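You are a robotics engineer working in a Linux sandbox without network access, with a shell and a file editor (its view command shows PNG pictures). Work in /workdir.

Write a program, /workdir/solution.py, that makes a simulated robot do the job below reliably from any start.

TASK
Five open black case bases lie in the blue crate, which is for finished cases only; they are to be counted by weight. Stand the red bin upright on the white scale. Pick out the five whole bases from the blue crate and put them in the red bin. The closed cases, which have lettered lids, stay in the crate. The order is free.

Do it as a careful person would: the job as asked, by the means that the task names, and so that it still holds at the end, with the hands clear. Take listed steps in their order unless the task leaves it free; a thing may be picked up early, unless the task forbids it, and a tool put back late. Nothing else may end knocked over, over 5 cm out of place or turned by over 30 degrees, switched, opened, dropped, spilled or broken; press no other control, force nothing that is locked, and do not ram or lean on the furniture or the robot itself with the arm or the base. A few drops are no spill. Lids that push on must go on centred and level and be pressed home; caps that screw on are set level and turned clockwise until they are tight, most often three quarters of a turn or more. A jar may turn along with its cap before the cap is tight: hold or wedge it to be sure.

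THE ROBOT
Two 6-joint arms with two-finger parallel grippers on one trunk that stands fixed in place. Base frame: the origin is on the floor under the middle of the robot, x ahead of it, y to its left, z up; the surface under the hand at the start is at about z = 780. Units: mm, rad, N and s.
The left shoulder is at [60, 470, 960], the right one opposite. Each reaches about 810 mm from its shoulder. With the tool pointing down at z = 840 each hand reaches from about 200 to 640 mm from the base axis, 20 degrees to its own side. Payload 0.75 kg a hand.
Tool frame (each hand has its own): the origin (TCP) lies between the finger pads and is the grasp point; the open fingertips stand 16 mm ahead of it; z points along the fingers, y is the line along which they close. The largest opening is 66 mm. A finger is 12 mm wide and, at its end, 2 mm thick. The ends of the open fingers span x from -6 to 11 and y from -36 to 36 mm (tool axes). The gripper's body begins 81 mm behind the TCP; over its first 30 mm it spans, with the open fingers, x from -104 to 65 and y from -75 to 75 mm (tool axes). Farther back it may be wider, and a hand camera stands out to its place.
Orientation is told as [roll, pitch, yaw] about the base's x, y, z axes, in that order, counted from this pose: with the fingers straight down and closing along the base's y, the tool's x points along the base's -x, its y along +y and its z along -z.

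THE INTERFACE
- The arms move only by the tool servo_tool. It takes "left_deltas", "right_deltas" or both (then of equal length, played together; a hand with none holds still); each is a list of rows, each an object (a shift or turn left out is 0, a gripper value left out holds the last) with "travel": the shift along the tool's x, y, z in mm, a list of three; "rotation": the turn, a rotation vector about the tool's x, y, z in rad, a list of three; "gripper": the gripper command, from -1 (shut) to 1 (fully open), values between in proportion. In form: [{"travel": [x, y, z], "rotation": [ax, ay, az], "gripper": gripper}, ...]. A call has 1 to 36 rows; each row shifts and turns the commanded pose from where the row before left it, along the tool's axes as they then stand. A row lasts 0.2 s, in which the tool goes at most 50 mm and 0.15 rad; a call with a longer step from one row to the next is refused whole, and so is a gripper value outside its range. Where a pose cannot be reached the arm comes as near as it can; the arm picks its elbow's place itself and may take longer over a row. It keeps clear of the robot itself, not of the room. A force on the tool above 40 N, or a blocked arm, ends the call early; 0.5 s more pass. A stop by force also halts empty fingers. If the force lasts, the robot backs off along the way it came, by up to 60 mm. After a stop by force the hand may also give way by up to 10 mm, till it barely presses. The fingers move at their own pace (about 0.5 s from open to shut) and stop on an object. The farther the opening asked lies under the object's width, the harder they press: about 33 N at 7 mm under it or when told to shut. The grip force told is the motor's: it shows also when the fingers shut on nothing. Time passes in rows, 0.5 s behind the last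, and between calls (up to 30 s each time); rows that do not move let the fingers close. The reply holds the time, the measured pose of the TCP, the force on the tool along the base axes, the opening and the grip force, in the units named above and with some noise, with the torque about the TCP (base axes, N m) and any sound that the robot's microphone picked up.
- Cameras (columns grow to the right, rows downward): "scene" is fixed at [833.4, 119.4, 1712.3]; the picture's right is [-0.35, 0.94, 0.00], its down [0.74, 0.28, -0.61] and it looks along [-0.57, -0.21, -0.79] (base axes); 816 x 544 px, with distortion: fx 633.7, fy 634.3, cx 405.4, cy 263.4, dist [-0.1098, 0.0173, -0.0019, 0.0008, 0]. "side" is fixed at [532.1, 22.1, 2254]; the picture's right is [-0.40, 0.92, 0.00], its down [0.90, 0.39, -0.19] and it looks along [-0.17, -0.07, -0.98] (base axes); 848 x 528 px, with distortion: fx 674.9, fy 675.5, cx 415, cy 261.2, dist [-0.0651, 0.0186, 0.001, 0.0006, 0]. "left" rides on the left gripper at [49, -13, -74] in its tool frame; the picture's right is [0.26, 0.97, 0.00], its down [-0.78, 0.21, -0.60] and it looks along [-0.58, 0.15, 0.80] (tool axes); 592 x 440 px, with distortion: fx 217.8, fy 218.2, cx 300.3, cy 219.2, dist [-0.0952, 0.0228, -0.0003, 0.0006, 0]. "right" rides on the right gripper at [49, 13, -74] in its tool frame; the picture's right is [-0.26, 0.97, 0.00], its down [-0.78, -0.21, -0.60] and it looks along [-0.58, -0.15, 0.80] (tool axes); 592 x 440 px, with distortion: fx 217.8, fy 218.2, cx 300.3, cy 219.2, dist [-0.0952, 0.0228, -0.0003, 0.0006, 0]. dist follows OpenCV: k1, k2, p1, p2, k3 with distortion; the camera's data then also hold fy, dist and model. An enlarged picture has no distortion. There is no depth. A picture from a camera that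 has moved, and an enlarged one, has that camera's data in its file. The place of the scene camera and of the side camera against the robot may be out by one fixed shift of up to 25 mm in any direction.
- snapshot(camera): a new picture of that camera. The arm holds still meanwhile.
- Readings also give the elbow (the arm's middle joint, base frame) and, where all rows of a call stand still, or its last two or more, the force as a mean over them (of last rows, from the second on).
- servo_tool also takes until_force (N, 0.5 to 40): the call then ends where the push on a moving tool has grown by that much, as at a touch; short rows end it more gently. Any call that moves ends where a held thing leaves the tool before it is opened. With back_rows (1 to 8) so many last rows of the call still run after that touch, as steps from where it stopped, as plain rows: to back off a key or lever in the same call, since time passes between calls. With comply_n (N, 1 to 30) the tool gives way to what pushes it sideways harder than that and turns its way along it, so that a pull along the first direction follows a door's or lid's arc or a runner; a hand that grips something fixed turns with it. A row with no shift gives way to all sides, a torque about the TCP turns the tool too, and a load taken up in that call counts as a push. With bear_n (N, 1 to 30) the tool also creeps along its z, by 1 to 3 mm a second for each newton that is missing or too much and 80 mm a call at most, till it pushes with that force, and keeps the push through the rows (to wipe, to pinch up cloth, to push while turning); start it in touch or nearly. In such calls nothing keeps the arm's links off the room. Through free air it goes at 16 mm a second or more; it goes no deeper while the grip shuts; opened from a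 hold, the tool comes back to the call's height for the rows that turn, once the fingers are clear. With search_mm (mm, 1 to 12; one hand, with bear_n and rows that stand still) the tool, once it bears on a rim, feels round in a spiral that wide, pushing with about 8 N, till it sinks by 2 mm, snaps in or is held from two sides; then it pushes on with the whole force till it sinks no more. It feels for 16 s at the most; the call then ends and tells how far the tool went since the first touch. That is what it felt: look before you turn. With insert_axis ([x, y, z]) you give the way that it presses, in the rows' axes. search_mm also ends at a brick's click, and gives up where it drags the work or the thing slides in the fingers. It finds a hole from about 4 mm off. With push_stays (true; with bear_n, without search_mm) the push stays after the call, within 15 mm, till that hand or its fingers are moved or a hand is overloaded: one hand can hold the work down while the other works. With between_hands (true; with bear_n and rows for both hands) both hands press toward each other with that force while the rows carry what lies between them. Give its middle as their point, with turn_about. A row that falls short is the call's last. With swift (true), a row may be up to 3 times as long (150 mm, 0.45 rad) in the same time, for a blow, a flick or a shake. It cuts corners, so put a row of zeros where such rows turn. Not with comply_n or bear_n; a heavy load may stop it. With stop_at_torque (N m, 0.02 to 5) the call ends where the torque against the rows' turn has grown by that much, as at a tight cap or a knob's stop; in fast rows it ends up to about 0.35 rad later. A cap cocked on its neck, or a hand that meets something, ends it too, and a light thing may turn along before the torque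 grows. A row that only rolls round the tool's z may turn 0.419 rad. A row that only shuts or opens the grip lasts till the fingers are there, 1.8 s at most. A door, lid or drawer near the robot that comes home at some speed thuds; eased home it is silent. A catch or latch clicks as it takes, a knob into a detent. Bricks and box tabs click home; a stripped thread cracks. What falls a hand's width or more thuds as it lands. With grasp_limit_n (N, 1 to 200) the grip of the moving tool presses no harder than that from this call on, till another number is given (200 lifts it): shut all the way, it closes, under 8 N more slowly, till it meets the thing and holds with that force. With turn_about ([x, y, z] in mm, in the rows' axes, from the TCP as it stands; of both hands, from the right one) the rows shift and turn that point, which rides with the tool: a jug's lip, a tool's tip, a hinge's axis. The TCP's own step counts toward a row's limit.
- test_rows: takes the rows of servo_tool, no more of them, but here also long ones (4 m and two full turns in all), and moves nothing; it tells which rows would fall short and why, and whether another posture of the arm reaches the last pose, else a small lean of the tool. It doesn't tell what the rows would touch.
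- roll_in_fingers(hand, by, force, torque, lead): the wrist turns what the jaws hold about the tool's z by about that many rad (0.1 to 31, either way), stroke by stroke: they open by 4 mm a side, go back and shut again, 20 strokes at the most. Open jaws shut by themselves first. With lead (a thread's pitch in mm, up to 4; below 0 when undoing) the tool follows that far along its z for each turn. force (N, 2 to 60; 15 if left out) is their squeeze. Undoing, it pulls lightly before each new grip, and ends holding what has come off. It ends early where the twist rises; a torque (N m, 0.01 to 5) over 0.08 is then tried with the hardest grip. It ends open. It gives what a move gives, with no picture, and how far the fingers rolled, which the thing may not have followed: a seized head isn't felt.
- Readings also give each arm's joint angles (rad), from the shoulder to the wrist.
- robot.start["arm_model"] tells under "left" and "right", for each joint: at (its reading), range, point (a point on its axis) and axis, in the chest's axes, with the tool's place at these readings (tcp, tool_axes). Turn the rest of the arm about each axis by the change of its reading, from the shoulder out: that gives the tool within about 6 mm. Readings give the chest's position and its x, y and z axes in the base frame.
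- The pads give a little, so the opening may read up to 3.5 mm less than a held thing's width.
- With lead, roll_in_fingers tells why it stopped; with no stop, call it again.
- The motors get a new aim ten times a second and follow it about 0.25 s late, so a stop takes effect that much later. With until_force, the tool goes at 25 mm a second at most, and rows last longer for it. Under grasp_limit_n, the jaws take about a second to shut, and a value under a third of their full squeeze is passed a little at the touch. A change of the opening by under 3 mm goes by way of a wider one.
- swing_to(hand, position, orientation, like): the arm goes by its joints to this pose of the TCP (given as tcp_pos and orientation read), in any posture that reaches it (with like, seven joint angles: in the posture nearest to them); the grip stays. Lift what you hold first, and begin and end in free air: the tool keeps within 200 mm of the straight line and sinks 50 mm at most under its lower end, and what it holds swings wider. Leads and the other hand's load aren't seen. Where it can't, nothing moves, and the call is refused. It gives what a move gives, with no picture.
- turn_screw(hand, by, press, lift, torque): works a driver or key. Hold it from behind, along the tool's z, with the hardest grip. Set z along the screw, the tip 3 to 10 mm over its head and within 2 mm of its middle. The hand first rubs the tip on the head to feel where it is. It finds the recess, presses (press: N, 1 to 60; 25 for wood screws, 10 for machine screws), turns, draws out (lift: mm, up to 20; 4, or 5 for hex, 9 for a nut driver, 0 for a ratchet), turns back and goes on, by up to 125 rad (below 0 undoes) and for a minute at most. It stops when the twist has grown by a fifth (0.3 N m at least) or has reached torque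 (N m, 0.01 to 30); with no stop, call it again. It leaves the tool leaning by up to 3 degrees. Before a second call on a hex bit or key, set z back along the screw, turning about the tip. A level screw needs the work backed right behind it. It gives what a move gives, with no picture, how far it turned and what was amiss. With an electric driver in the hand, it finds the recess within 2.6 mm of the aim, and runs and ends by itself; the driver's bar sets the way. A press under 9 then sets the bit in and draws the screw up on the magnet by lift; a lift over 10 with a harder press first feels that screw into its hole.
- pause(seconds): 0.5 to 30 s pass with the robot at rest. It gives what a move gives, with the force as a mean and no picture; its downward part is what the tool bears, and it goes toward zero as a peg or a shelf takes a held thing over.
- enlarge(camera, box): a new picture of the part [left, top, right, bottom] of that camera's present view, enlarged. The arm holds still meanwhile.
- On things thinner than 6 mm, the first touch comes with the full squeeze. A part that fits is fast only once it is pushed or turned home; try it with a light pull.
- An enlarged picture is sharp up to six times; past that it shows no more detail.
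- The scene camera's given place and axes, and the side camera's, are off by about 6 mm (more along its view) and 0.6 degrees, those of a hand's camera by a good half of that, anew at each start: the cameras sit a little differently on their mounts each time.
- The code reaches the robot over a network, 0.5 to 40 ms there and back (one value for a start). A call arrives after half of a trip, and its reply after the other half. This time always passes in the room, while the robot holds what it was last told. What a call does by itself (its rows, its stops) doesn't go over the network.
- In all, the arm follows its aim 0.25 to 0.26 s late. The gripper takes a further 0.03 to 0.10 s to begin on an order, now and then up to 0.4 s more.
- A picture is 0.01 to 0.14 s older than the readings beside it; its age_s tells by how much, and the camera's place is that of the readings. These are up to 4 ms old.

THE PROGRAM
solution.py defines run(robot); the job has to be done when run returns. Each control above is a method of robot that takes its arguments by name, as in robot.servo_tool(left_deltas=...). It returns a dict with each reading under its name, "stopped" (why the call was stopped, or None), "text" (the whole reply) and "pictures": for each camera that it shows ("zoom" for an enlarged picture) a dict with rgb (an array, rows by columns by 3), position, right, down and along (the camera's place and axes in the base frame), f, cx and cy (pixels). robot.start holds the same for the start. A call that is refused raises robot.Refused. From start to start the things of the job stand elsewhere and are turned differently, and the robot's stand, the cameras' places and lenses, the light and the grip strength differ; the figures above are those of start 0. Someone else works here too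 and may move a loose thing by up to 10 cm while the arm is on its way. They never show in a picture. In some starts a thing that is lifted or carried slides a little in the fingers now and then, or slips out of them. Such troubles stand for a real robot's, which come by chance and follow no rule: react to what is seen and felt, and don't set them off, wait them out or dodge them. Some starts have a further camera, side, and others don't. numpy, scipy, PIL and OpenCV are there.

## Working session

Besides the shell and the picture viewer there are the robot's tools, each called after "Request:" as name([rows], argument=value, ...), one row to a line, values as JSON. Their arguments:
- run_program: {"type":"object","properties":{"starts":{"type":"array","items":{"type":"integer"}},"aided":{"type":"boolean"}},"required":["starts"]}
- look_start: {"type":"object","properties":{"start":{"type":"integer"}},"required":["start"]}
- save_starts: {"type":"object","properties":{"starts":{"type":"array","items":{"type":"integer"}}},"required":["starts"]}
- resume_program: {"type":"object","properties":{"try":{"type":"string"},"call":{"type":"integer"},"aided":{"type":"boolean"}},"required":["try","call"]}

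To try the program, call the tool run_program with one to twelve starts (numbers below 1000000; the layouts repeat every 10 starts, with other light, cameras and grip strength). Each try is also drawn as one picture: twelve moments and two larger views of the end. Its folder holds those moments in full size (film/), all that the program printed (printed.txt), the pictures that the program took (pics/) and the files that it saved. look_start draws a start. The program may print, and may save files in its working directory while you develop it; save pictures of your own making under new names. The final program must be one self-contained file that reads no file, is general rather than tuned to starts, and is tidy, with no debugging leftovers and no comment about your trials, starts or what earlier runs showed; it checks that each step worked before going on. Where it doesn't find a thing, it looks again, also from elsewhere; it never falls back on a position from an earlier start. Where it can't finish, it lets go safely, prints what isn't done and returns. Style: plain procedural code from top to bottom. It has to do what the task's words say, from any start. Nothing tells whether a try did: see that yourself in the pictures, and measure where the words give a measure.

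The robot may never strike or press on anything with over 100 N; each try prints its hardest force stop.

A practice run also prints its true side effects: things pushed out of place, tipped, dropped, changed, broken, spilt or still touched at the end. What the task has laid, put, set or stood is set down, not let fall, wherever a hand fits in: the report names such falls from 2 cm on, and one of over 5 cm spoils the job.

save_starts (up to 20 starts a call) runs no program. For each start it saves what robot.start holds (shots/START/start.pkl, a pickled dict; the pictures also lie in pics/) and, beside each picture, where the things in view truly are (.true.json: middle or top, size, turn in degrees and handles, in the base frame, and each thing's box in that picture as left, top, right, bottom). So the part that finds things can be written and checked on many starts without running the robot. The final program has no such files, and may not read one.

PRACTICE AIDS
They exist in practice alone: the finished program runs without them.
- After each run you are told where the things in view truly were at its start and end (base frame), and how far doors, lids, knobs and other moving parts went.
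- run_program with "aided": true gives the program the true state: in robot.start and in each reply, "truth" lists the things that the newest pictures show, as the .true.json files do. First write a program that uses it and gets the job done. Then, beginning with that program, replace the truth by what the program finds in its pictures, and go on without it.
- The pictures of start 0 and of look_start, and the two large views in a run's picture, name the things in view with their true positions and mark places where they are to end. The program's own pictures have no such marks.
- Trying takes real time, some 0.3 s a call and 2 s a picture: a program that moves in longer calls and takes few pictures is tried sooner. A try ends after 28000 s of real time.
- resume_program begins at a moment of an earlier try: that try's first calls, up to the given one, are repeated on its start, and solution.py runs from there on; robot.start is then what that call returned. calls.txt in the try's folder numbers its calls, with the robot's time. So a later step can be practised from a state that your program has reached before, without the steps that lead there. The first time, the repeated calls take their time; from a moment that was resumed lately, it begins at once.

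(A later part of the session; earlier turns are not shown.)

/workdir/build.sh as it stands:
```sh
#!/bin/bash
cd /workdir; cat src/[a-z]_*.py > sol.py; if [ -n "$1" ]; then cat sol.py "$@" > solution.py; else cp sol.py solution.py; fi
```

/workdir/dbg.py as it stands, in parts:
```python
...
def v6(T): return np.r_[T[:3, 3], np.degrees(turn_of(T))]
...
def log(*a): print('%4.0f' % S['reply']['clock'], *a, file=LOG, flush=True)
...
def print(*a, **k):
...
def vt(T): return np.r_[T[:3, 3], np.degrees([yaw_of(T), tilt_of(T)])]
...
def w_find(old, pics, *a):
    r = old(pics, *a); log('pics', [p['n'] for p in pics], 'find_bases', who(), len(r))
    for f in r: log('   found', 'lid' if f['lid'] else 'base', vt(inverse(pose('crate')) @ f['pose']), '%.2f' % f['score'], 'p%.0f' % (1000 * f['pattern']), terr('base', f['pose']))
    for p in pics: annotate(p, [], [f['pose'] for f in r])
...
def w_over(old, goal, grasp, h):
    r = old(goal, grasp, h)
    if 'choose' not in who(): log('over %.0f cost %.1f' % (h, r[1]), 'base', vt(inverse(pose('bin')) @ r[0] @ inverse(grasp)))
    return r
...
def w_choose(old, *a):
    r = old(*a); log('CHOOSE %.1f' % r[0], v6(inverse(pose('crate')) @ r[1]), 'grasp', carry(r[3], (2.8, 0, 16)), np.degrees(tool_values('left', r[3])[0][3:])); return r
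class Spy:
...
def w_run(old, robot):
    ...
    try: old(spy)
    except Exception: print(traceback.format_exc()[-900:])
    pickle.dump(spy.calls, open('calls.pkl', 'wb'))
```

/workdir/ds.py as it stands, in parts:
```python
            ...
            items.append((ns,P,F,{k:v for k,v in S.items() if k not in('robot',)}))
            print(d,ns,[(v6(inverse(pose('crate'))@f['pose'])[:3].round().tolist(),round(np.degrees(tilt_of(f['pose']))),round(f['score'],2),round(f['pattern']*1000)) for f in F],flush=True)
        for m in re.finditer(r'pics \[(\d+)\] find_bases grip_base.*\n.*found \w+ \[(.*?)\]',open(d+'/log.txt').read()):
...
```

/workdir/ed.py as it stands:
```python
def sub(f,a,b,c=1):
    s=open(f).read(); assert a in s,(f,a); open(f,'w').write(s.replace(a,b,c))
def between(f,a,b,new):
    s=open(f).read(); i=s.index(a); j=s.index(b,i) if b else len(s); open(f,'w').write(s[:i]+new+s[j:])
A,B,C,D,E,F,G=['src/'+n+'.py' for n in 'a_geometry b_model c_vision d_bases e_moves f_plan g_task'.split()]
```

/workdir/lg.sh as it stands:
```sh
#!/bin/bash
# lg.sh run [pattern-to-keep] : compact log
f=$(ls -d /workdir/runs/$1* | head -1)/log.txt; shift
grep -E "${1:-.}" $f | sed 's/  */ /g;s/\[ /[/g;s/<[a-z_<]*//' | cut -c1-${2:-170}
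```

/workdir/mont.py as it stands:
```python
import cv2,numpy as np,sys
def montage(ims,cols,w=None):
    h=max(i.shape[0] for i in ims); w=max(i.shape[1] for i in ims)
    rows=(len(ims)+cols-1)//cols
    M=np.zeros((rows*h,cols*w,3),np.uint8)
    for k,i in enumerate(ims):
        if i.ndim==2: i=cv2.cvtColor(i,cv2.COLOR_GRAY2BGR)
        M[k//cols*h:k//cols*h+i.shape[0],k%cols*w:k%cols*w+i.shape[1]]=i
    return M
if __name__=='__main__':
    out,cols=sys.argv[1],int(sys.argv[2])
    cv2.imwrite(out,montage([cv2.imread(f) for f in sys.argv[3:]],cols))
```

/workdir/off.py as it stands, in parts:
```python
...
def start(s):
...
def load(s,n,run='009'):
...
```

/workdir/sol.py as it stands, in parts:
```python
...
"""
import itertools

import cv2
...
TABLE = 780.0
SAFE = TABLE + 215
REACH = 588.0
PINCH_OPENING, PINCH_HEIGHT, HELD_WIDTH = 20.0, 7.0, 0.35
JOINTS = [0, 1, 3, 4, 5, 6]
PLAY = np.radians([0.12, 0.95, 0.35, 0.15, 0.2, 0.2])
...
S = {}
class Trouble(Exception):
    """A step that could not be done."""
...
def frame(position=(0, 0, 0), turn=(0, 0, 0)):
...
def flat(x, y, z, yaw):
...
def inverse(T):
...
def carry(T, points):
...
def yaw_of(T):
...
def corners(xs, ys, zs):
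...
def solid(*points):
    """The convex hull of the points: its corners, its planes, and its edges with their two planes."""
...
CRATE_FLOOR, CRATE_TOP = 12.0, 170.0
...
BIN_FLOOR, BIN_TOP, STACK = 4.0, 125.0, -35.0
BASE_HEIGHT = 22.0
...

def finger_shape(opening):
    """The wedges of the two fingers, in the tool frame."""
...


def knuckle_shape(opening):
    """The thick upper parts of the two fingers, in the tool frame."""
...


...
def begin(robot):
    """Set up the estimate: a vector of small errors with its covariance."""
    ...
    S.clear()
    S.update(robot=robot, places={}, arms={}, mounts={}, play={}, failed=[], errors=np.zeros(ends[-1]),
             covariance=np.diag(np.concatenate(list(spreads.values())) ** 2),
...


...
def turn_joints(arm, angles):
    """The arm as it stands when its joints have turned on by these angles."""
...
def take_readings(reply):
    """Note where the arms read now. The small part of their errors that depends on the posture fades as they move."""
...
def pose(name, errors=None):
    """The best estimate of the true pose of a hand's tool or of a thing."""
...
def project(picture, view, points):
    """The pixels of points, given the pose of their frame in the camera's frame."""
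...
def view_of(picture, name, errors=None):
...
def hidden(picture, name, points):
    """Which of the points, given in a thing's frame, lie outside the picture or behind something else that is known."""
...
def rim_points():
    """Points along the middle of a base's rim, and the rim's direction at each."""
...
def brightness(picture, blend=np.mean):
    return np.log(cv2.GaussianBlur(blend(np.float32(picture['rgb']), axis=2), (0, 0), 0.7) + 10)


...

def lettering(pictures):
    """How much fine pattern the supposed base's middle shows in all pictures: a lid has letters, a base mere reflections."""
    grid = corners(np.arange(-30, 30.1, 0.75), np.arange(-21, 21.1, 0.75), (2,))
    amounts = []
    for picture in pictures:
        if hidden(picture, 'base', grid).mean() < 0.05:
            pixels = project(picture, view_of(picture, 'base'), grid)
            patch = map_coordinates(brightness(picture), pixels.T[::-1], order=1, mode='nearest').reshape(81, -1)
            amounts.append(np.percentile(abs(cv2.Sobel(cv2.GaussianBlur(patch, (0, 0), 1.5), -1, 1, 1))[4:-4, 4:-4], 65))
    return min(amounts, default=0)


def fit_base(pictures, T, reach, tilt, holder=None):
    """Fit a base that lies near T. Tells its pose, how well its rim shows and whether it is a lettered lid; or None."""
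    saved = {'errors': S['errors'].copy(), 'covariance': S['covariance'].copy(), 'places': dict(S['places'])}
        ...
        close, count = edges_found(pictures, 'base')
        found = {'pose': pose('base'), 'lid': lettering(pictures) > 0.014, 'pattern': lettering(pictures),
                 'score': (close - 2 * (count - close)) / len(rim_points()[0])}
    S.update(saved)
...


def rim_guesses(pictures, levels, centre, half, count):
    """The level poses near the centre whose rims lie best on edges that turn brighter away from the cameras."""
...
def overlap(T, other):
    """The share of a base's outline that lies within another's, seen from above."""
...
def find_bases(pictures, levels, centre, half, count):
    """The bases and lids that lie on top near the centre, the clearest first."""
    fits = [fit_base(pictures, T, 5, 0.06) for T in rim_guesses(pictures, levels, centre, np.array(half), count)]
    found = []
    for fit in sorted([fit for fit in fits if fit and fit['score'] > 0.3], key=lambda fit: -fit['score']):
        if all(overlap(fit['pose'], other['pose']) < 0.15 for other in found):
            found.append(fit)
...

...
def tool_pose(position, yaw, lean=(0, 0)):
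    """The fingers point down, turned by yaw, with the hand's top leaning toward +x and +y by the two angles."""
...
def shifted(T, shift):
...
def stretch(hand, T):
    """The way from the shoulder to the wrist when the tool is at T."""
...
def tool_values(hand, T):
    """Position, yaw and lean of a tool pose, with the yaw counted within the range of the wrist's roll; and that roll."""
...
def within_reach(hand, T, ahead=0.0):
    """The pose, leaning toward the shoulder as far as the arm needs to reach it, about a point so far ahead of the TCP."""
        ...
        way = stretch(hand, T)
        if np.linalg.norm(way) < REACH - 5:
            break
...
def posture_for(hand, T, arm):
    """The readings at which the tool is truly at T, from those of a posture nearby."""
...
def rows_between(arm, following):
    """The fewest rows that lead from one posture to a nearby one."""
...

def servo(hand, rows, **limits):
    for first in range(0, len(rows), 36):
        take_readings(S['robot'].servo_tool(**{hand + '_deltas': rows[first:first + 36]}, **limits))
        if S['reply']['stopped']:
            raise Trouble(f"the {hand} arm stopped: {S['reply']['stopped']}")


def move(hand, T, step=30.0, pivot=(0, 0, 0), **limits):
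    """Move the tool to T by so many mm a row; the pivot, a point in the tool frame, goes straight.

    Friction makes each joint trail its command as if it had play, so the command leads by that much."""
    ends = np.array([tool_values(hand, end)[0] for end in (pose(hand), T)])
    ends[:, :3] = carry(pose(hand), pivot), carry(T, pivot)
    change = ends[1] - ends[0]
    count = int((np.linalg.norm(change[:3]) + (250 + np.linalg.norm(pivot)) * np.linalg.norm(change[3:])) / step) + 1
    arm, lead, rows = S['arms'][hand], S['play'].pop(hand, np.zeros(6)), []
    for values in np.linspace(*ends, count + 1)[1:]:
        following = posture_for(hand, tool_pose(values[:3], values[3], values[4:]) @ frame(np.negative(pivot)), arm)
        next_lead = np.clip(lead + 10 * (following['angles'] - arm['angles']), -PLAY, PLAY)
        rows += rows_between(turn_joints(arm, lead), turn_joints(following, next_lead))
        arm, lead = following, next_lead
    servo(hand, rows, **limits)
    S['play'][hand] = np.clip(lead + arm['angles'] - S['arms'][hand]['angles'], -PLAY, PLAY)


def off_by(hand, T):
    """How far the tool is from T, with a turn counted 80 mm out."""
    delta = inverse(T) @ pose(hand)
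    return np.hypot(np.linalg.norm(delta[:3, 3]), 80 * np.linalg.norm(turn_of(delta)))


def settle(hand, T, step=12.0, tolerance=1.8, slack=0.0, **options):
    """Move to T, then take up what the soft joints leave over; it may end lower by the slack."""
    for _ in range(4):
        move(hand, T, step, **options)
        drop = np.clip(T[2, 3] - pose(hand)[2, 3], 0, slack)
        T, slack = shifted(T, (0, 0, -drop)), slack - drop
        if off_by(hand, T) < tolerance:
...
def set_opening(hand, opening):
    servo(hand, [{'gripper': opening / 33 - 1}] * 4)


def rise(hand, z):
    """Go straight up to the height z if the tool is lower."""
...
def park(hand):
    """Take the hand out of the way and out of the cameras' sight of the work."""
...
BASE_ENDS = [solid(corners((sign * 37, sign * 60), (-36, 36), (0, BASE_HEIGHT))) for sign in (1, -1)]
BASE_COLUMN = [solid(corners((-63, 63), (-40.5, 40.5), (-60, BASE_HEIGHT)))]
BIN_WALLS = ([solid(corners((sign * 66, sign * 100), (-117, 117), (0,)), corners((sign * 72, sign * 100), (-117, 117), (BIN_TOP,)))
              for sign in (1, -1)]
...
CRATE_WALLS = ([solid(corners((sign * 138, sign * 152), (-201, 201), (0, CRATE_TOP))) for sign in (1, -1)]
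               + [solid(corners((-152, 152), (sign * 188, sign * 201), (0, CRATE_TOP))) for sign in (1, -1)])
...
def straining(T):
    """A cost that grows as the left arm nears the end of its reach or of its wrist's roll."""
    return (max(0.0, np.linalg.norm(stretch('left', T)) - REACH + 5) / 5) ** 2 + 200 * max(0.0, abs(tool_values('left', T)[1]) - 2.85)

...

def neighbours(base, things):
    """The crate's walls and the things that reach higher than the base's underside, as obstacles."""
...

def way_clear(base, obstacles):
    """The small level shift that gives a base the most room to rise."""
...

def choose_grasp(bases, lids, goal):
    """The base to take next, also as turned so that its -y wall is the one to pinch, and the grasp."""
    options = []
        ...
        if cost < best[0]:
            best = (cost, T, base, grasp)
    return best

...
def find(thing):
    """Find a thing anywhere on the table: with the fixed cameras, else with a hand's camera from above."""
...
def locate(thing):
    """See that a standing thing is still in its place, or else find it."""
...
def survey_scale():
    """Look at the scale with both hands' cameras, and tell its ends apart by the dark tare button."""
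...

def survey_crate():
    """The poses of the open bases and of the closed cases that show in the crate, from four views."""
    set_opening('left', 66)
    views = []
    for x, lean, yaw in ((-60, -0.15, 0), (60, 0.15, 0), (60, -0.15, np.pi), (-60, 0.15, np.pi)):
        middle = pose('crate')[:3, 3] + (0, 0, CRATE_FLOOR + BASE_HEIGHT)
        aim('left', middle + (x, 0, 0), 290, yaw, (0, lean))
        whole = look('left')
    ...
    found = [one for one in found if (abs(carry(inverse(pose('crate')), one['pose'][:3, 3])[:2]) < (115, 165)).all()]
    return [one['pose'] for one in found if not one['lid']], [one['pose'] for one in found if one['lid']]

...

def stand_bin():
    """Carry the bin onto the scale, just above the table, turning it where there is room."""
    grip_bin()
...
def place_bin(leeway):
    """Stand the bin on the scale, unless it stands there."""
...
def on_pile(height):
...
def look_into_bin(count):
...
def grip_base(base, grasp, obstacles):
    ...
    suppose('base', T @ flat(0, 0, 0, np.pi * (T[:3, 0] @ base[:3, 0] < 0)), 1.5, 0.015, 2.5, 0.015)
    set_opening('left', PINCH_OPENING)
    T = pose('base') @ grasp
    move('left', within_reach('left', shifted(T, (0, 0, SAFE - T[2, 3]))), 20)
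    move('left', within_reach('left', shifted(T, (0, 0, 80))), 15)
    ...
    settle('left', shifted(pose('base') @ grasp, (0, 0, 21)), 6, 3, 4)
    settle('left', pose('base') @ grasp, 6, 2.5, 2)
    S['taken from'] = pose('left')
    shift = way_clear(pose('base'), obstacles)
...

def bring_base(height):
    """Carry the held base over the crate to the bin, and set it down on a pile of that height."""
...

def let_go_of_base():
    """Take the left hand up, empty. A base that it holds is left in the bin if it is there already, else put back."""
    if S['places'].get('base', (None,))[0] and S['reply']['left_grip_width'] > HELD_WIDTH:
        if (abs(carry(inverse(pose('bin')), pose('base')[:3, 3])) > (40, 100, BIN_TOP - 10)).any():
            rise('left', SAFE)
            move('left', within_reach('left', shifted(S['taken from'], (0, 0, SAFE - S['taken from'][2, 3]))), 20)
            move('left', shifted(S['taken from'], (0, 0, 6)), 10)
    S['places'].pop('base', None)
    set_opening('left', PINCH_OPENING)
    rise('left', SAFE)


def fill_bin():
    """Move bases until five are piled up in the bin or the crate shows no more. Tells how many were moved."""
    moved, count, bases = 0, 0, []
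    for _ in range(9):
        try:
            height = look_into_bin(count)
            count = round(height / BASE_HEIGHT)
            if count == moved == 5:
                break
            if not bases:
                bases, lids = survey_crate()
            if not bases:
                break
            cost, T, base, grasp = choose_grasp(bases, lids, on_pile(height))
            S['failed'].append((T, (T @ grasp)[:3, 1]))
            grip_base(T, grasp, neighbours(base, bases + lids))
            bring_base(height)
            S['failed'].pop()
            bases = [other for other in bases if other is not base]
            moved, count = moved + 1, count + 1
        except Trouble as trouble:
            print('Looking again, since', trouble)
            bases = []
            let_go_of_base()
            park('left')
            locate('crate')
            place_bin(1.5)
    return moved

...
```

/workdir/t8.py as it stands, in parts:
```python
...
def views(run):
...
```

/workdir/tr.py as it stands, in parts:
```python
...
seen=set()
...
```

View /workdir/v/a.png

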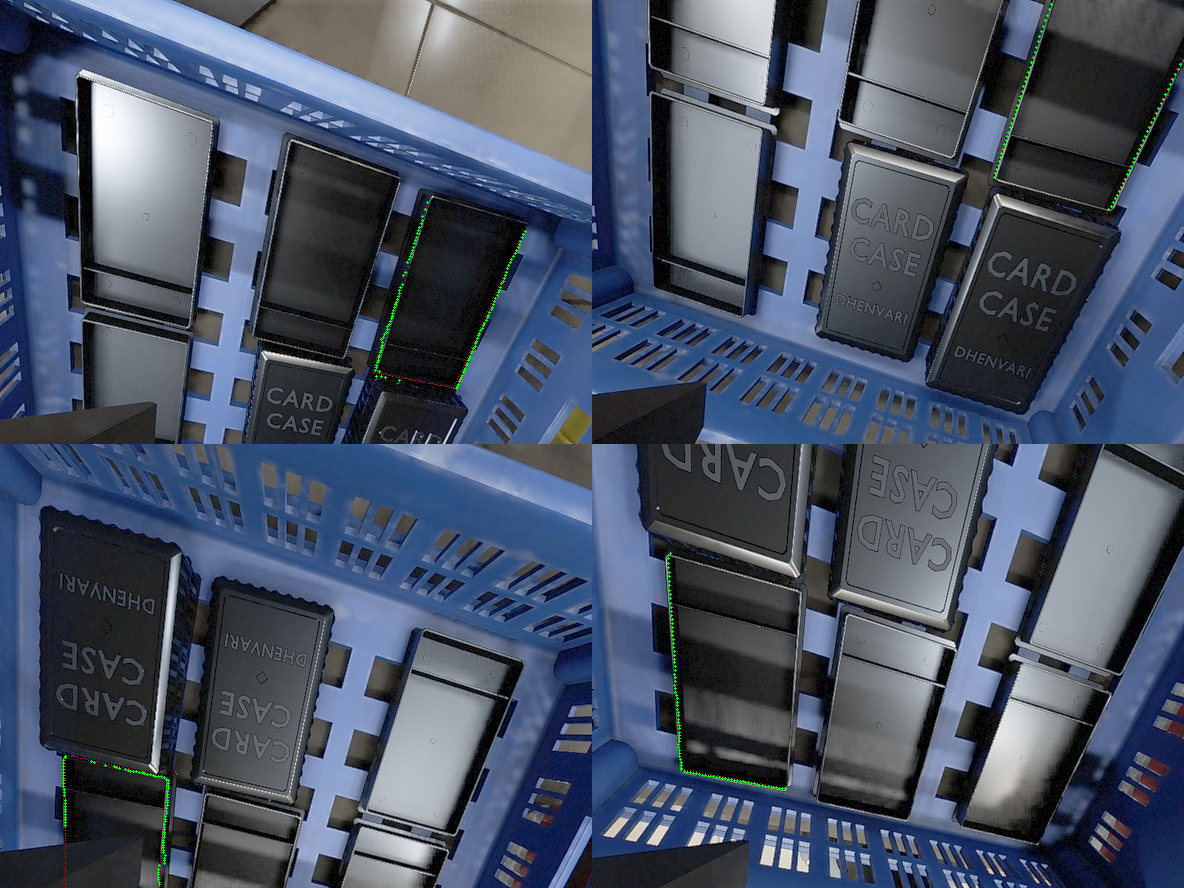

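```bash
cd /workdir && cat > p1.py <<'E'
from ed import *
sub(A,"REACH = 588.0","REACH = 575.0")
sub(A,"PINCH_OPENING, PINCH_HEIGHT, HELD_WIDTH = 20.0, 7.0, 0.35","PINCH_OPENING, PINCH_HEIGHT, HELD_WIDTH = 20.0, 7.0, 0.35\nLETTERED = 0.022")
between(D,"def lettering","def fit_base",'''def lettering(pictures):
    """How much fine pattern the supposed base's middle shows in all pictures: a lid has letters, a base mere reflections."""
    xs, ys = np.arange(-42, 42.1, 0.75), np.arange(-21, 21.1, 0.75)
    grid = corners(xs, ys, (20,))
    amounts = []
    for picture in pictures:
        if hidden(picture, 'base', grid).mean() < 0.05:
            pixels = project(picture, view_of(picture, 'base'), grid)
            patch = map_coordinates(brightness(picture), pixels.T[::-1], order=1, mode='nearest').reshape(len(xs), len(ys))
            amounts.append(np.percentile(abs(cv2.Sobel(cv2.GaussianBlur(patch, (0, 0), 1), -1, 1, 1))[4:-4, 4:-4], 80))
    return min(amounts, default=np.inf)


''')
sub(D,"""        found = {'pose': pose('base'), 'lid': lettering(pictures) > 0.014, 'pattern': lettering(pictures),
                 'score': (close - 2 * (count - close)) / len(rim_points()[0])}""",
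"""        found = {'pose': pose('base'), 'lettering': lettering(pictures), 'score': (close - 2 * (count - close)) / len(rim_points()[0])}""")
sub(D,"and whether it is a lettered lid; or None","and how much lettering it has; or None")
sub(D,"""    fits = [fit_base(pictures, T, 5, 0.06) for T in rim_guesses(pictures, levels, centre, np.array(half), count)]
    found = []
    for fit in sorted([fit for fit in fits if fit and fit['score'] > 0.3], key=lambda fit: -fit['score']):
""","""    fits, found = [], []
    for T, x in itertools.product(rim_guesses(pictures, levels, centre, np.array(half), count), (0, -6, 6)):
        if not any(fit['score'] > 0.95 and overlap(T, fit['pose']) > 0.5 for fit in fits):
            fit = fit_base(pictures, T @ frame((x, 0, 0)), 5, 0.06)
            fits += [fit] if fit and fit['score'] > 0.3 else []
    for fit in sorted(fits, key=lambda fit: -fit['score']):
""")
sub(E,"< REACH - 5:","< REACH:")
between(E,"def servo","def off_by",'''def servo(hand, rows, **limits):
    """Play the rows. False tells of a stop near the end of the reach, where mere friction can read as a large force."""
    for first in range(0, len(rows), 36):
        take_readings(S['robot'].servo_tool(**{hand + '_deltas': rows[first:first + 36]}, **limits))
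        stopped = S['reply']['stopped']
        if stopped and 'force' in stopped and S['arms'][hand]['angles'][2] < 0.95:
            return False
        if stopped:
            raise Trouble(f'the {hand} arm {stopped}')
    return True


def glide(hand, T, step, pivot, **limits):
    """One go at a move. Friction makes each joint trail its command as if it had play, so the command leads by that much."""
    ends = np.array([tool_values(hand, end)[0] for end in (pose(hand), T)])
    ends[:, :3] = carry(pose(hand), pivot), carry(T, pivot)
    change = ends[1] - ends[0]
    count = int((np.linalg.norm(change[:3]) + (250 + np.linalg.norm(pivot)) * np.linalg.norm(change[3:])) / step) + 1
    arm, lead, rows = S['arms'][hand], S['play'].pop(hand, np.zeros(6)), []
    for values in np.linspace(*ends, count + 1)[1:]:
        following = posture_for(hand, tool_pose(values[:3], values[3], values[4:]) @ frame(np.negative(pivot)), arm)
        next_lead = np.clip(lead + 10 * (following['angles'] - arm['angles']), -PLAY, PLAY)
        rows += rows_between(turn_joints(arm, lead), turn_joints(following, next_lead))
        arm, lead = following, next_lead
    if not servo(hand, rows, **limits):
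        return False
    S['play'][hand] = np.clip(lead + arm['angles'] - S['arms'][hand]['angles'], -PLAY, PLAY)
    return True


def move(hand, T, step=30.0, pivot=(0, 0, 0), **limits):
    """Move the tool to T by so many mm a row; the pivot, a point in the tool frame, goes straight."""
    if not any(glide(hand, T, step / slower, pivot, **limits) for slower in (1, 2, 3, 4)):
        raise Trouble(f'the {hand} arm is stopped again and again')


''')
sub(E,"""    servo(hand, [{'gripper': opening / 33 - 1}] * 4)
""","""    if not any(servo(hand, [{'gripper': opening / 33 - 1}] * 4) for _ in range(3)):
        raise Trouble(f'the {hand} fingers are stopped again and again')
""")
sub(F,"""    return (max(0.0, np.linalg.norm(stretch('left', T)) - REACH + 5) / 5) ** 2 + 200 * max(0.0, abs(tool_values('left', T)[1]) - 2.85)""",
"""    beyond = np.linalg.norm(stretch('left', T)) - REACH
    return (max(0.0, beyond + 7) / 12) ** 2 + (max(0.0, beyond - 8) / 5) ** 2 + 200 * max(0.0, abs(tool_values('left', T)[1]) - 2.85)""")
sub(F,"BASE_COLUMN = [solid(corners((-63, 63), (-40.5, 40.5), (-60, BASE_HEIGHT)))]\n","")
between(F,"def neighbours","def way_clear",'''def neighbours(base, bases, lids):
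    """The crate's walls and the things that reach higher than the base's underside, as obstacles. Lids are placed less surely."""
    return [(pose('crate'), CRATE_WALLS)] + [
        (flat(*T[:3, 3], yaw_of(T)), [solid(corners((-63 - margin, 63 + margin), (-41 - margin, 41 + margin), (-60, BASE_HEIGHT)))])
        for things, margin in ((bases, 0), (lids, 5)) for T in things if T is not base and T[2, 3] > base[2, 3] - 12]


''')
sub(F,"""def choose_grasp(bases, lids, goal):
    \"\"\"The base to take next, also as turned so that its -y wall is the one to pinch, and the grasp.\"\"\"""","""def choose_grasp(bases, lids, goal):
    \"\"\"The base to take next, that base as turned so that its -y wall is the one to pinch, and the grasp.\"\"\"""")
sub(F,"            best = (cost, T, base, grasp)\n    return best","            best = (cost, base, T, grasp)\n    return best[1:]")
sub(G,'''def survey_crate():
    """The poses of the open bases and of the closed cases that show in the crate, from four views."""''','''def survey_crate(lean, distance):
    """The poses of the open bases and of the closed cases that show in the crate, from four views."""''')
sub(G,"for x, lean, yaw in ((-60, -0.15, 0), (60, 0.15, 0), (60, -0.15, np.pi), (-60, 0.15, np.pi)):","for x, side, yaw in ((-60, -1, 0), (60, 1, 0), (60, -1, np.pi), (-60, 1, np.pi)):")
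sub(G,"290, yaw, (0, lean))","distance, yaw, (0, side * lean))")
sub(G,"return [one['pose'] for one in found if not one['lid']], [one['pose'] for one in found if one['lid']]",
"return [[one['pose'] for one in found if (one['lettering'] > LETTERED) == lid] for lid in (False, True)]")
sub(G,"""    settle('left', pose('base') @ grasp, 6, 2.5, 2)
""","""    move('left', pose('base') @ grasp, 5)
    if pose('left')[2, 3] > (pose('base') @ grasp)[2, 3] + 8:
        raise Trouble('the fingers do not go down beside the wall')
    settle('left', pose('base') @ grasp, 6, 2.5, 2)
""")
sub(G,"""    set_opening('left', PINCH_OPENING)
    del S['places']['base']
    for T in way[-3::-1]:""","""    release_base()
    for T in way[-3::-1]:""")
sub(G,'''def bring_base(height):''','''def in_bin(T):
    return (abs(carry(inverse(pose('bin')), T[:3, 3])) < (40, 100, BIN_TOP - 10)).all()


def release_base():
    """Open the fingers a little, and count a held base that is left in the bin."""
    if S['places'].get('base', (None,))[0] and in_bin(pose('base')):
        S['brought'] += 1
    S['places'].pop('base', None)
    set_opening('left', PINCH_OPENING)


def bring_base(height):''')
between(G,"def let_go_of_base",None,'''def let_go_of_base():
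    """Take the left hand up, empty. A base that it holds is left in the bin if it is there already, else put back."""
    if S['places'].get('base', (None,))[0] and S['reply']['left_grip_width'] > HELD_WIDTH and not in_bin(pose('base')):
        rise('left', SAFE)
        move('left', within_reach('left', shifted(S['taken from'], (0, 0, SAFE - S['taken from'][2, 3]))), 20)
        move('left', shifted(S['taken from'], (0, 0, 6)), 10)
    release_base()
    rise('left', SAFE)


def fill_bin():
    """Move bases until five are piled up in the bin or the crate shows no more. Tells how many are in the bin."""
    piled, bases, upset = 0, [], False
    for _ in range(14):
        try:
            if upset:
                let_go_of_base()
                park('left')
                locate('crate')
                place_bin(1.5)
                bases, upset = [], False
            height = look_into_bin(piled)
            piled = round(height / BASE_HEIGHT)
            if min(piled, S['brought']) >= 5:
                break
            for lean, distance in ((0.15, 290), (-0.15, 240)):
                if not bases:
                    bases, lids = survey_crate(lean, distance)
            if not bases:
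                break
            base, T, grasp = choose_grasp(bases, lids, on_pile(height))
            S['failed'].append((T, (T @ grasp)[:3, 1]))
            grip_base(T, grasp, neighbours(base, bases, lids))
            bring_base(height)
            S['failed'].pop()
            bases = [other for other in bases if other is not base]
            if base[2, 3] > TABLE + CRATE_FLOOR + 12:
                lids.append(shifted(base, (0, 0, -BASE_HEIGHT)))
            piled += 1
        except (Trouble, S['robot'].Refused) as trouble:
            print('Looking again, since', trouble)
            upset = True
    return max(piled, S['brought'])


def run(robot):
    begin(robot)
    missing = 'the bin does not stand on the scale, and no base is in it'
    try:
        park('left')
        park('right')
        for thing in ('crate', 'scale', 'bin'):
            find(thing)
        survey_scale()
        place_bin(1)
        count = fill_bin()
        missing = 'the bin is not seen to stand on the scale at the end'
        let_go_of_base()
        park('left')
        place_bin(2.5)
        missing = None if count >= 5 else f'only {count} of the five bases are known to be in the bin'
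    except (Trouble, robot.Refused) as trouble:
        print('Giving up, since', trouble)
        for hand, let_go in (('left', let_go_of_base), ('right', let_go_of_bin)):
            try:
                let_go()
                park(hand)
            except (Trouble, robot.Refused) as trouble:
                print(f'The {hand} hand is not clear, since', trouble)
    print(f'Not done: {missing}.' if missing else 'Done: the bin stands on the scale with the five bases in it.')
''')
sub(G,"""            stand_bin()
        except Trouble as trouble:""","""            stand_bin()
        except (Trouble, S['robot'].Refused) as trouble:""")
sub(B,"failed=[], errors","failed=[], brought=0, errors")
sub('dbg.py',"'lid' if f['lid'] else 'base'","'lid' if f['lettering'] > LETTERED else 'base'")
sub('dbg.py',"f['pattern']","f['lettering']")
sub('dbg.py',"log('CHOOSE %.1f' % r[0], v6(inverse(pose('crate')) @ r[1]), 'grasp', carry(r[3], (2.8, 0, 16)), np.degrees(tool_values('left', r[3])[0][3:]))","log('CHOOSE', v6(inverse(pose('crate')) @ r[1]), 'grasp', carry(r[2], (2.8, 0, 16)), np.degrees(tool_values('left', r[2])[0][3:]))")
sub('dbg.py',"'base', vt(inverse(pose('bin')) @ r[0] @ inverse(grasp)))","'base', vt(inverse(pose('bin')) @ r[0] @ inverse(grasp)), 'L%.0f' % np.linalg.norm(stretch('left', r[0])))")
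sub('ds.py',"f['pattern']","min(f['lettering'],1)")
E
python3 p1.py && ./build.sh dbg.py && cat > t10.py <<'E'
import sys,time
from off import *
start(0)
for a in sys.argv[1:]:
    r,k=a.split(':'); items=[i for i in pickle.load(open(f'ds/{r}.pkl','rb')) if len(i[0])==4]
    ns,P,F,st=items[int(k)]; S.update(st); C=pose('crate'); t=time.time()
    F=find_bases(P,792+np.array([0,23,42]),C[:2,3],(110,160),20)
    print(a,round(time.time()-t),[(*v6(inverse(C)@f['pose'])[:3].round().astype(int).tolist(),round(float(f['score']),2),round(1000*min(1,f['lettering']))) for f in F],flush=True)
E
python3 t10.py 013_start3:1 013_start3:3 014_start4:0 014_start4:1 014_start4:3 014_start3:0
```

```text
013_start3:1 42 [(66, -109, 11, 2.12, 4), (-70, 9, 10, 1.89, 11), (-64, -109, 11, 1.57, 4), (-67, 107, 18, 0.8, 16), (59, 122, 34, 0.73, 125), (52, 23, 25, 0.55, 54)]
013_start3:3 34 [(66, -109, 10, 2.64, 3), (-70, 9, 10, 1.98, 12), (-63, -109, 12, 1.79, 4), (62, 123, 31, 1.38, 124), (-67, 107, 17, 1.01, 16), (52, 23, 26, 0.98, 55)]
014_start4:0 28 [(62, -107, 13, 1.47, 2), (-62, -109, 9, 1.21, 3), (67, 12, 31, 1.14, 3), (-68, 10, 8, 1.12, 5), (-66, 109, 12, 0.99, 12), (61, 123, 28, 0.87, 85)]
014_start4:1 56 [(-63, -110, 5, 1.5, 3), (-66, 109, 13, 0.93, 12), (61, 124, 29, 0.91, 79), (60, 22, 18, 0.64, 30)]
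014_start4:3 59 []
014_start3:0 34 [(-63, -109, 12, 2.01, 4), (66, -111, 7, 1.92, 3), (67, 11, 33, 1.59, 4), (-70, 9, 10, 1.56, 10), (-67, 108, 15, 0.88, 16), (59, 121, 32, 0.74, 133)]
```

```bash
cd /workdir && cat > pf.py <<'E'
import sys,time,cProfile,pstats
from off import *
start(0)
ns,P,F,st=[i for i in pickle.load(open(f'ds/014_start4.pkl','rb')) if len(i[0])==4][1]; S.update(st); C=pose('crate')
cProfile.run("F=find_bases(P,792+np.array([0,23,42]),C[:2,3],(110,160),20)",'/tmp/prof')
pstats.Stats('/tmp/prof').sort_stats('cumtime').print_stats(22)
print([(*v6(inverse(C)@f['pose'])[:3].round().astype(int).tolist(),round(float(f['score']),2),round(1000*min(1,f['lettering']))) for f in F])
E
python3 pf.py | cut -c1-140 | tail -28
```

```text
   List reduced from 227 to 22 due to restriction <22>

   ncalls  tottime  percall  cumtime  percall filename:lineno(function)
        1    0.000    0.000   61.400   61.400 {built-in method builtins.exec}
        1    0.000    0.000   61.400   61.400 <string>:1(<module>)
        1    0.003    0.003   61.400   61.400 /workdir/sol.py:565(find_bases)
       52    0.002    0.000   51.103    0.983 /workdir/sol.py:510(fit_base)
       52    0.046    0.001   45.455    0.874 /workdir/sol.py:422(observe)
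     1532    1.352    0.001   39.056    0.025 /workdir/sol.py:387(find_marks)
     1583    1.863    0.001   18.499    0.012 /workdir/sol.py:383(brightness)
     1608    0.594    0.000   17.889    0.011 /workdir/sol.py:335(hidden)
   108737   16.525    0.000   16.525    0.000 {method 'reduce' of 'numpy.ufunc' objects}
        1    4.923    4.923   10.215   10.215 /workdir/sol.py:522(rim_guesses)
     6480    3.287    0.001    8.127    0.001 /workdir/sol.py:79(solid)
      312    4.120    0.013    8.047    0.026 /workdir/sol.py:274(fit_marks)
       71    0.003    0.000    6.578    0.093 /workdir/sol.py:442(edges_found)
      355    0.004    0.000    6.572    0.019 /workdir/sol.py:444(<genexpr>)
     6432    3.840    0.001    6.513    0.001 /workdir/sol.py:101(first_hit)
     1620    0.130    0.000    4.460    0.003 /workdir/sol.py:149(knuckle_shape)
     1620    0.137    0.000    4.146    0.003 /workdir/sol.py:143(finger_shape)
       19    0.006    0.000    3.912    0.206 /workdir/sol.py:497(lettering)
    24919    0.226    0.000    3.640    0.000 /workdir/sol.py:268(view_of)


[(-63, -110, 5, 1.5, 3), (-66, 109, 13, 0.93, 12), (61, 124, 29, 0.91, 79), (60, 22, 18, 0.64, 30)]
```

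```bash
cd /workdir && cat > p2.py <<'E'
from ed import *
sub(A,"import itertools\n","import functools\nimport itertools\n")
sub(A,"def finger_shape","@functools.cache\ndef finger_shape")
sub(A,"def knuckle_shape","@functools.cache\ndef knuckle_shape")
sub(C,"""    return np.log(cv2.GaussianBlur(blend(np.float32(picture['rgb']), axis=2), (0, 0), 0.7) + 10)
""","""    if blend.__name__ not in picture:
        picture[blend.__name__] = np.log(cv2.GaussianBlur(blend(np.float32(picture['rgb']), axis=2), (0, 0), 0.7) + 10)
    return picture[blend.__name__]
""")
sub('dbg.py',"""    except Exception: print(traceback.format_exc()[-900:])
""","""    except Exception: print(traceback.format_exc()[-900:])
""")
E
python3 p2.py && ./build.sh dbg.py && python3 pf.py | cut -c1-140 | tail -27 | head -8
```

```text
   ncalls  tottime  percall  cumtime  percall filename:lineno(function)
        1    0.000    0.000   30.212   30.212 {built-in method builtins.exec}
        1    0.000    0.000   30.211   30.211 <string>:1(<module>)
        1    0.004    0.004   30.211   30.211 /workdir/sol.py:570(find_bases)
       52    0.002    0.000   19.925    0.383 /workdir/sol.py:515(fit_base)
       52    0.030    0.001   16.354    0.314 /workdir/sol.py:427(observe)
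     1532    1.162    0.001   11.685    0.008 /workdir/sol.py:392(find_marks)
```

Request:
run_program(starts=[12,15,16,17], aided=true)

```text
start 12: the program ran to its end; ended at 545 s after 316 calls; force stops 0; side effects: none; picture: runs/015_start12/film.png
truly, at the start (base frame, mm): parts bin middle [352.0, -304.0, 842.0], turned -79.0 degrees; scale pan top [370.0, -42.0, 798.0], turned 0.0 degrees; case base middle [475.0, 140.0, 803.0], turned 0.0 degrees; case base middle [340.0, 259.0, 803.0], turned 0.0 degrees; case base middle [345.0, 140.0, 803.0], turned 0.0 degrees; case base middle [477.0, 261.0, 828.0], turned 3.0 degrees; case base middle [342.0, 358.0, 804.0], turned 3.0 degrees; finished case crate middle [410.0, 250.0, 865.0], turned -90.0 degrees; scale middle [370.0, -60.0, 789.0], turned 0.0 degrees; scale tare button middle [425.0, -146.0, 799.0], slid to -0.0 (shut 0.0, open 2.0); ribbed case lid middle [466.0, 364.0, 831.0], turned 1.0 degrees; ribbed case lid middle [466.0, 271.0, 806.0], turned 2.0 degrees; card case middle [466.0, 364.0, 829.0], turned 1.0 degrees; card case middle [466.0, 271.0, 803.0], turned 2.0 degrees; ribbed case lid middle [467.0, 365.0, 806.0], turned -1.0 degrees; card case middle [467.0, 365.0, 804.0], turned -1.0 degrees
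truly, at the end (base frame, mm): parts bin middle [365.0, -42.0, 860.0], turned -90.0 degrees; scale pan top [370.0, -42.0, 798.0], turned 0.0 degrees; case base middle [329.0, -41.0, 836.0], turned 89.0 degrees; case base middle [329.0, -45.0, 858.0], turned -90.0 degrees; case base middle [327.0, -40.0, 903.0], turned 90.0 degrees; case base middle [330.0, -41.0, 813.0], turned 89.0 degrees; case base middle [330.0, -41.0, 881.0], turned -89.0 degrees; finished case crate middle [410.0, 250.0, 865.0], turned -90.0 degrees; ribbed case lid middle [466.0, 364.0, 832.0], turned 2.0 degrees; card case middle [466.0, 364.0, 829.0], turned 2.0 degrees; ribbed case lid middle [466.0, 365.0, 807.0], turned -1.0 degrees; ribbed case lid middle [467.0, 271.0, 806.0], turned 2.0 degrees; card case middle [466.0, 365.0, 803.0], turned -1.0 degrees; card case middle [467.0, 271.0, 803.0], turned 2.0 degrees; scale tare button middle [425.0, -146.0, 799.0], slid to -0.0 (shut 0.0, open 2.0); parts bin middle [380.0, 600.0, 842.0], turned -87.0 degrees
truly, parts that move: scale tare button slides from 0 (shut) to 2 (open) mm: -0 at the start, -0 to -0 on the way, -0 at the end
545 Done: the bin stands on the scale with the five bases in it.

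start 15: the program ran to its end; ended at 571 s after 329 calls; force stops 0; side effects: none; picture: runs/015_start15/film.png
truly, at the start (base frame, mm): parts bin middle [375.0, -409.0, 842.0], turned 82.0 degrees; scale pan top [370.0, -42.0, 798.0], turned 0.0 degrees; case base middle [475.0, 140.0, 803.0], turned 0.0 degrees; case base middle [340.0, 259.0, 803.0], turned 0.0 degrees; case base middle [345.0, 140.0, 803.0], turned 0.0 degrees; case base middle [477.0, 261.0, 828.0], turned 3.0 degrees; case base middle [342.0, 358.0, 804.0], turned 3.0 degrees; finished case crate middle [410.0, 250.0, 865.0], turned -90.0 degrees; ribbed case lid middle [466.0, 271.0, 806.0], turned 2.0 degrees; scale middle [370.0, -60.0, 789.0], turned 0.0 degrees; card case middle [466.0, 271.0, 803.0], turned 2.0 degrees; ribbed case lid middle [466.0, 364.0, 831.0], turned 1.0 degrees; scale tare button middle [425.0, -146.0, 799.0], slid to -0.0 (shut 0.0, open 2.0); card case middle [466.0, 364.0, 829.0], turned 1.0 degrees; ribbed case lid middle [467.0, 365.0, 806.0], turned -1.0 degrees; card case middle [467.0, 365.0, 804.0], turned -1.0 degrees
truly, at the end (base frame, mm): parts bin middle [365.0, -37.0, 860.0], turned -90.0 degrees; scale pan top [370.0, -42.0, 798.0], turned 0.0 degrees; case base middle [329.0, -35.0, 813.0], turned 90.0 degrees; case base middle [328.0, -38.0, 858.0], turned -90.0 degrees; case base middle [327.0, -33.0, 903.0], turned 90.0 degrees; case base middle [328.0, -37.0, 836.0], turned 90.0 degrees; case base middle [327.0, -39.0, 881.0], turned -90.0 degrees; finished case crate middle [410.0, 250.0, 865.0], turned -90.0 degrees; ribbed case lid middle [467.0, 363.0, 832.0], turned 2.0 degrees; card case middle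 [467.0, 363.0, 829.0], turned 2.0 degrees; ribbed case lid middle [466.0, 364.0, 807.0], turned 0.0 degrees; ribbed case lid middle [466.0, 271.0, 806.0], turned 2.0 degrees; card case middle [466.0, 364.0, 803.0], turned 0.0 degrees; card case middle [466.0, 271.0, 803.0], turned 2.0 degrees; scale tare button middle [425.0, -146.0, 799.0], slid to -0.0 (shut 0.0, open 2.0); parts bin middle [380.0, 600.0, 842.0], turned -87.0 degrees
truly, parts that move: scale tare button slides from 0 (shut) to 2 (open) mm: -0 at the start, -0 to -0 on the way, -0 at the end
570 Done: the bin stands on the scale with the five bases in it.

start 16: the program ran to its end; ended at 680 s after 365 calls; force stops 0; side effects: none; picture: runs/015_start16/film.png
truly, at the start (base frame, mm): parts bin middle [390.0, -344.0, 842.0], turned -85.0 degrees; scale pan top [370.0, -92.0, 798.0], turned 0.0 degrees; case base middle [475.0, 90.0, 803.0], turned 0.0 degrees; case base middle [340.0, 209.0, 803.0], turned 0.0 degrees; case base middle [345.0, 90.0, 803.0], turned 0.0 degrees; case base middle [476.0, 211.0, 828.0], turned 3.0 degrees; case base middle [342.0, 308.0, 804.0], turned 3.0 degrees; scale middle [370.0, -110.0, 789.0], turned 0.0 degrees; finished case crate middle [410.0, 200.0, 865.0], turned -90.0 degrees; scale tare button middle [425.0, -196.0, 799.0], slid to -0.0 (shut 0.0, open 2.0); ribbed case lid middle [466.0, 221.0, 806.0], turned 2.0 degrees; card case middle [466.0, 221.0, 803.0], turned 2.0 degrees; ribbed case lid middle [466.0, 314.0, 831.0], turned 1.0 degrees; card case middle [466.0, 314.0, 829.0], turned 1.0 degrees; ribbed case lid middle [467.0, 315.0, 806.0], turned -1.0 degrees; card case middle [466.0, 315.0, 804.0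], turned -1.0 degrees
truly, at the end (base frame, mm): parts bin middle [355.0, -85.0, 860.0], turned -88.0 degrees; scale pan top [370.0, -92.0, 798.0], turned 0.0 degrees; case base middle [320.0, -84.0, 813.0], turned 90.0 degrees; case base middle [318.0, -84.0, 903.0], turned 92.0 degrees; case base middle [318.0, -86.0, 881.0], turned 90.0 degrees; case base middle [321.0, -90.0, 858.0], turned -88.0 degrees; case base middle [318.0, -89.0, 836.0], turned -89.0 degrees; finished case crate middle [407.0, 200.0, 865.0], turned -90.0 degrees; ribbed case lid middle [463.0, 314.0, 832.0], turned 2.0 degrees; card case middle [463.0, 314.0, 829.0], turned 2.0 degrees; ribbed case lid middle [463.0, 314.0, 807.0], turned 0.0 degrees; scale tare button middle [425.0, -196.0, 799.0], slid to -0.0 (shut 0.0, open 2.0); card case middle [463.0, 314.0, 803.0], turned 0.0 degrees; parts bin middle [380.0, 550.0, 842.0], turned -87.0 degrees; ribbed case lid middle [464.0, 221.0, 806.0], turned 2.0 degrees; card case middle [464.0, 221.0, 803.0], turned 2.0 degrees
truly, parts that move: scale tare button slides from 0 (shut) to 2 (open) mm: -0 at the start, -0 to -0 on the way, -0 at the end
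448 Looking again, since the base has been moved
679 Done: the bin stands on the scale with the five bases in it.

start 17: the program ran to its end; ended at 598 s after 325 calls; force stops 0; side effects: none; picture: runs/015_start17/film.png
truly, at the start (base frame, mm): parts bin middle [352.0, -382.0, 842.0], turned 133.0 degrees; scale pan top [370.0, -92.0, 798.0], turned 0.0 degrees; case base middle [475.0, 90.0, 803.0], turned 0.0 degrees; case base middle [340.0, 209.0, 803.0], turned 0.0 degrees; case base middle [345.0, 90.0, 803.0], turned 0.0 degrees; case base middle [476.0, 211.0, 828.0], turned 3.0 degrees; case base middle [342.0, 308.0, 804.0], turned 3.0 degrees; finished case crate middle [410.0, 200.0, 865.0], turned -90.0 degrees; scale middle [370.0, -110.0, 789.0], turned 0.0 degrees; scale tare button middle [425.0, -196.0, 799.0], slid to -0.0 (shut 0.0, open 2.0); ribbed case lid middle [466.0, 221.0, 806.0], turned 2.0 degrees; ribbed case lid middle [466.0, 314.0, 831.0], turned 1.0 degrees; card case middle [466.0, 314.0, 829.0], turned 1.0 degrees; ribbed case lid middle [467.0, 315.0, 806.0], turned -1.0 degrees; card case middle [467.0, 315.0, 804.0], turned -1.0 degrees
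truly, at the end (base frame, mm): parts bin middle [354.0, -88.0, 860.0], turned -91.0 degrees; scale pan top [370.0, -92.0, 798.0], turned 0.0 degrees; case base middle [316.0, -90.0, 813.0], turned 87.0 degrees; case base middle [319.0, -91.0, 881.0], turned -92.0 degrees; case base middle [324.0, -84.0, 903.0], turned 90.0 degrees; case base middle [322.0, -90.0, 836.0], turned 89.0 degrees; case base middle [318.0, -91.0, 858.0], turned -92.0 degrees; finished case crate middle [410.0, 200.0, 865.0], turned -90.0 degrees; ribbed case lid middle [467.0, 314.0, 832.0], turned 1.0 degrees; card case middle [467.0, 314.0, 829.0], turned 1.0 degrees; ribbed case lid middle [467.0, 315.0, 807.0], turned -1.0 degrees; scale tare button middle [425.0, -196.0, 799.0], slid to -0.0 (shut 0.0, open 2.0); card case middle [467.0, 314.0, 803.0], turned -1.0 degrees; parts bin middle [380.0, 550.0, 842.0], turned -87.0 degrees; ribbed case lid middle [467.0, 221.0, 806.0], turned 2.0 degrees; card case middle [467.0, 221.0, 803.0], turned 2.0 degrees
truly, parts that move: scale tare button slides from 0 (shut) to 2 (open) mm: -0 at the start, -0 to -0 on the way, -0 at the end
598 Done: the bin stands on the scale with the five bases in it.
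```

```bash
cd /workdir; ./lg.sh 015_start16 '^ (4[0-4][0-9]|45[0-3]) ' 180; python3 tr.py 015_start16 "finished case crate"
```

```text
 401 open left 20.0 19.9 0.1
 402 mv l bring_base [283. -109. 905.] d32 err [-1.4 -0.5 -4.8 0. 0.3 -0.1] F [13. -29. -1.] q3 0.94
 404 mv l bring_base [282. -108. 941.] d42 err [-0.6 0.6 -2.1 0.3 0.2 0.1] F [1. 2. -9.] q3 0.90
 406 mv l bring_base [281. -106. 986.] d47 err [1. 0.8 0.8 -0.1 0.1 -0. ] F [-2. -1. -7.] q3 0.90
 407 mv l bring_base [281. -106. 1004.] d17 err [1.1 -0.6 4.3 -0.7 -0.4 -0. ] F [8. -14. -0.] q3 0.90
 409 open left 66 65.8 0.1
 413 mv l aim [257. -37. 1052.] d85 err [-1.6 1.7 3.2 -0.3 0. 0. ] F [-0. 1. -9.] q3 0.86
 414 pic 57 left sight | crate 175/175 d[0.1 -1.3 -0.3 -0.1 -0. -0.1] | bin 257/282 d[1.1 0.6 0.1 -0. -0.1 -0.1] at[351.8 -84.6 797.8 -89. 0. ] TE[0.4 1.8 -2.2] t0
 416 pic 58 fit_base look_into_bin [318.7 -90.1 846.7 -88.9 0.5] 0.78 TE[1.3 1.1 -2.4] t0
 416 CHOOSE [-63.5 -109.8 10.3 1.6 1.8 -179.7] grasp [-12. -36.7 7. ] [-0. -14.9 -0. ]
 426 open left 66 65.8 0.0
 434 mv l aim [335. 79. 995.] d154 err [-1.3 1.3 2.1 -0.6 0.3 0.3] F [12. -17. 5.] q3 1.19
 435 pic 59 left sight | crate 60/62 d[-0.6 0.4 -0.1 0. 0.1 -0. ]
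 437 pics [60] find_bases grip_base 1
 437 found base [-63.8 -108.3 11.5 0.2 1.5] 1.00 p16 TE[1.4 1.5 -0.5] t0
 440 open left 20.0 19.7 0.0
 442 mv l grip_base [358. 126. 995.] d52 err [1. 1. 5.2 -0.7 -0.1 -0.1] F [-17. 14. -8.] q3 1.09
 445 mv l grip_base [358. 126. 896.] d104 err [0.7 -0.2 2. -0.5 0.1 0. ] F [3. -3. 6.] q3 1.32
 446 mv l settle [358. 126. 848.] d50 err [0.3 -0.6 -0. -0.1 -0.1 -0.4] F [3. -2. 6.] q3 1.38
 448 pic 61 left grip_base | base NO 28/122
 448 PRINT Looking again, since the base has been moved
 450 open left 20.0 19.7 0.1
 452 mv l rise [358. 126. 995.] d149 err [-1.2 0.4 -3.4 0.5 0.3 0.1] F [-0. 2. -8.] q3 1.10
0.0 [('finished case ', 410.0, 200.0, 865.0, -90.0, 0)]
632.1 [('finished case ', 409.0, 200.0, 865.0, -90.0, 0)]
634.1 [('finished case ', 407.0, 200.0, 865.0, -90.0, 0)]
```

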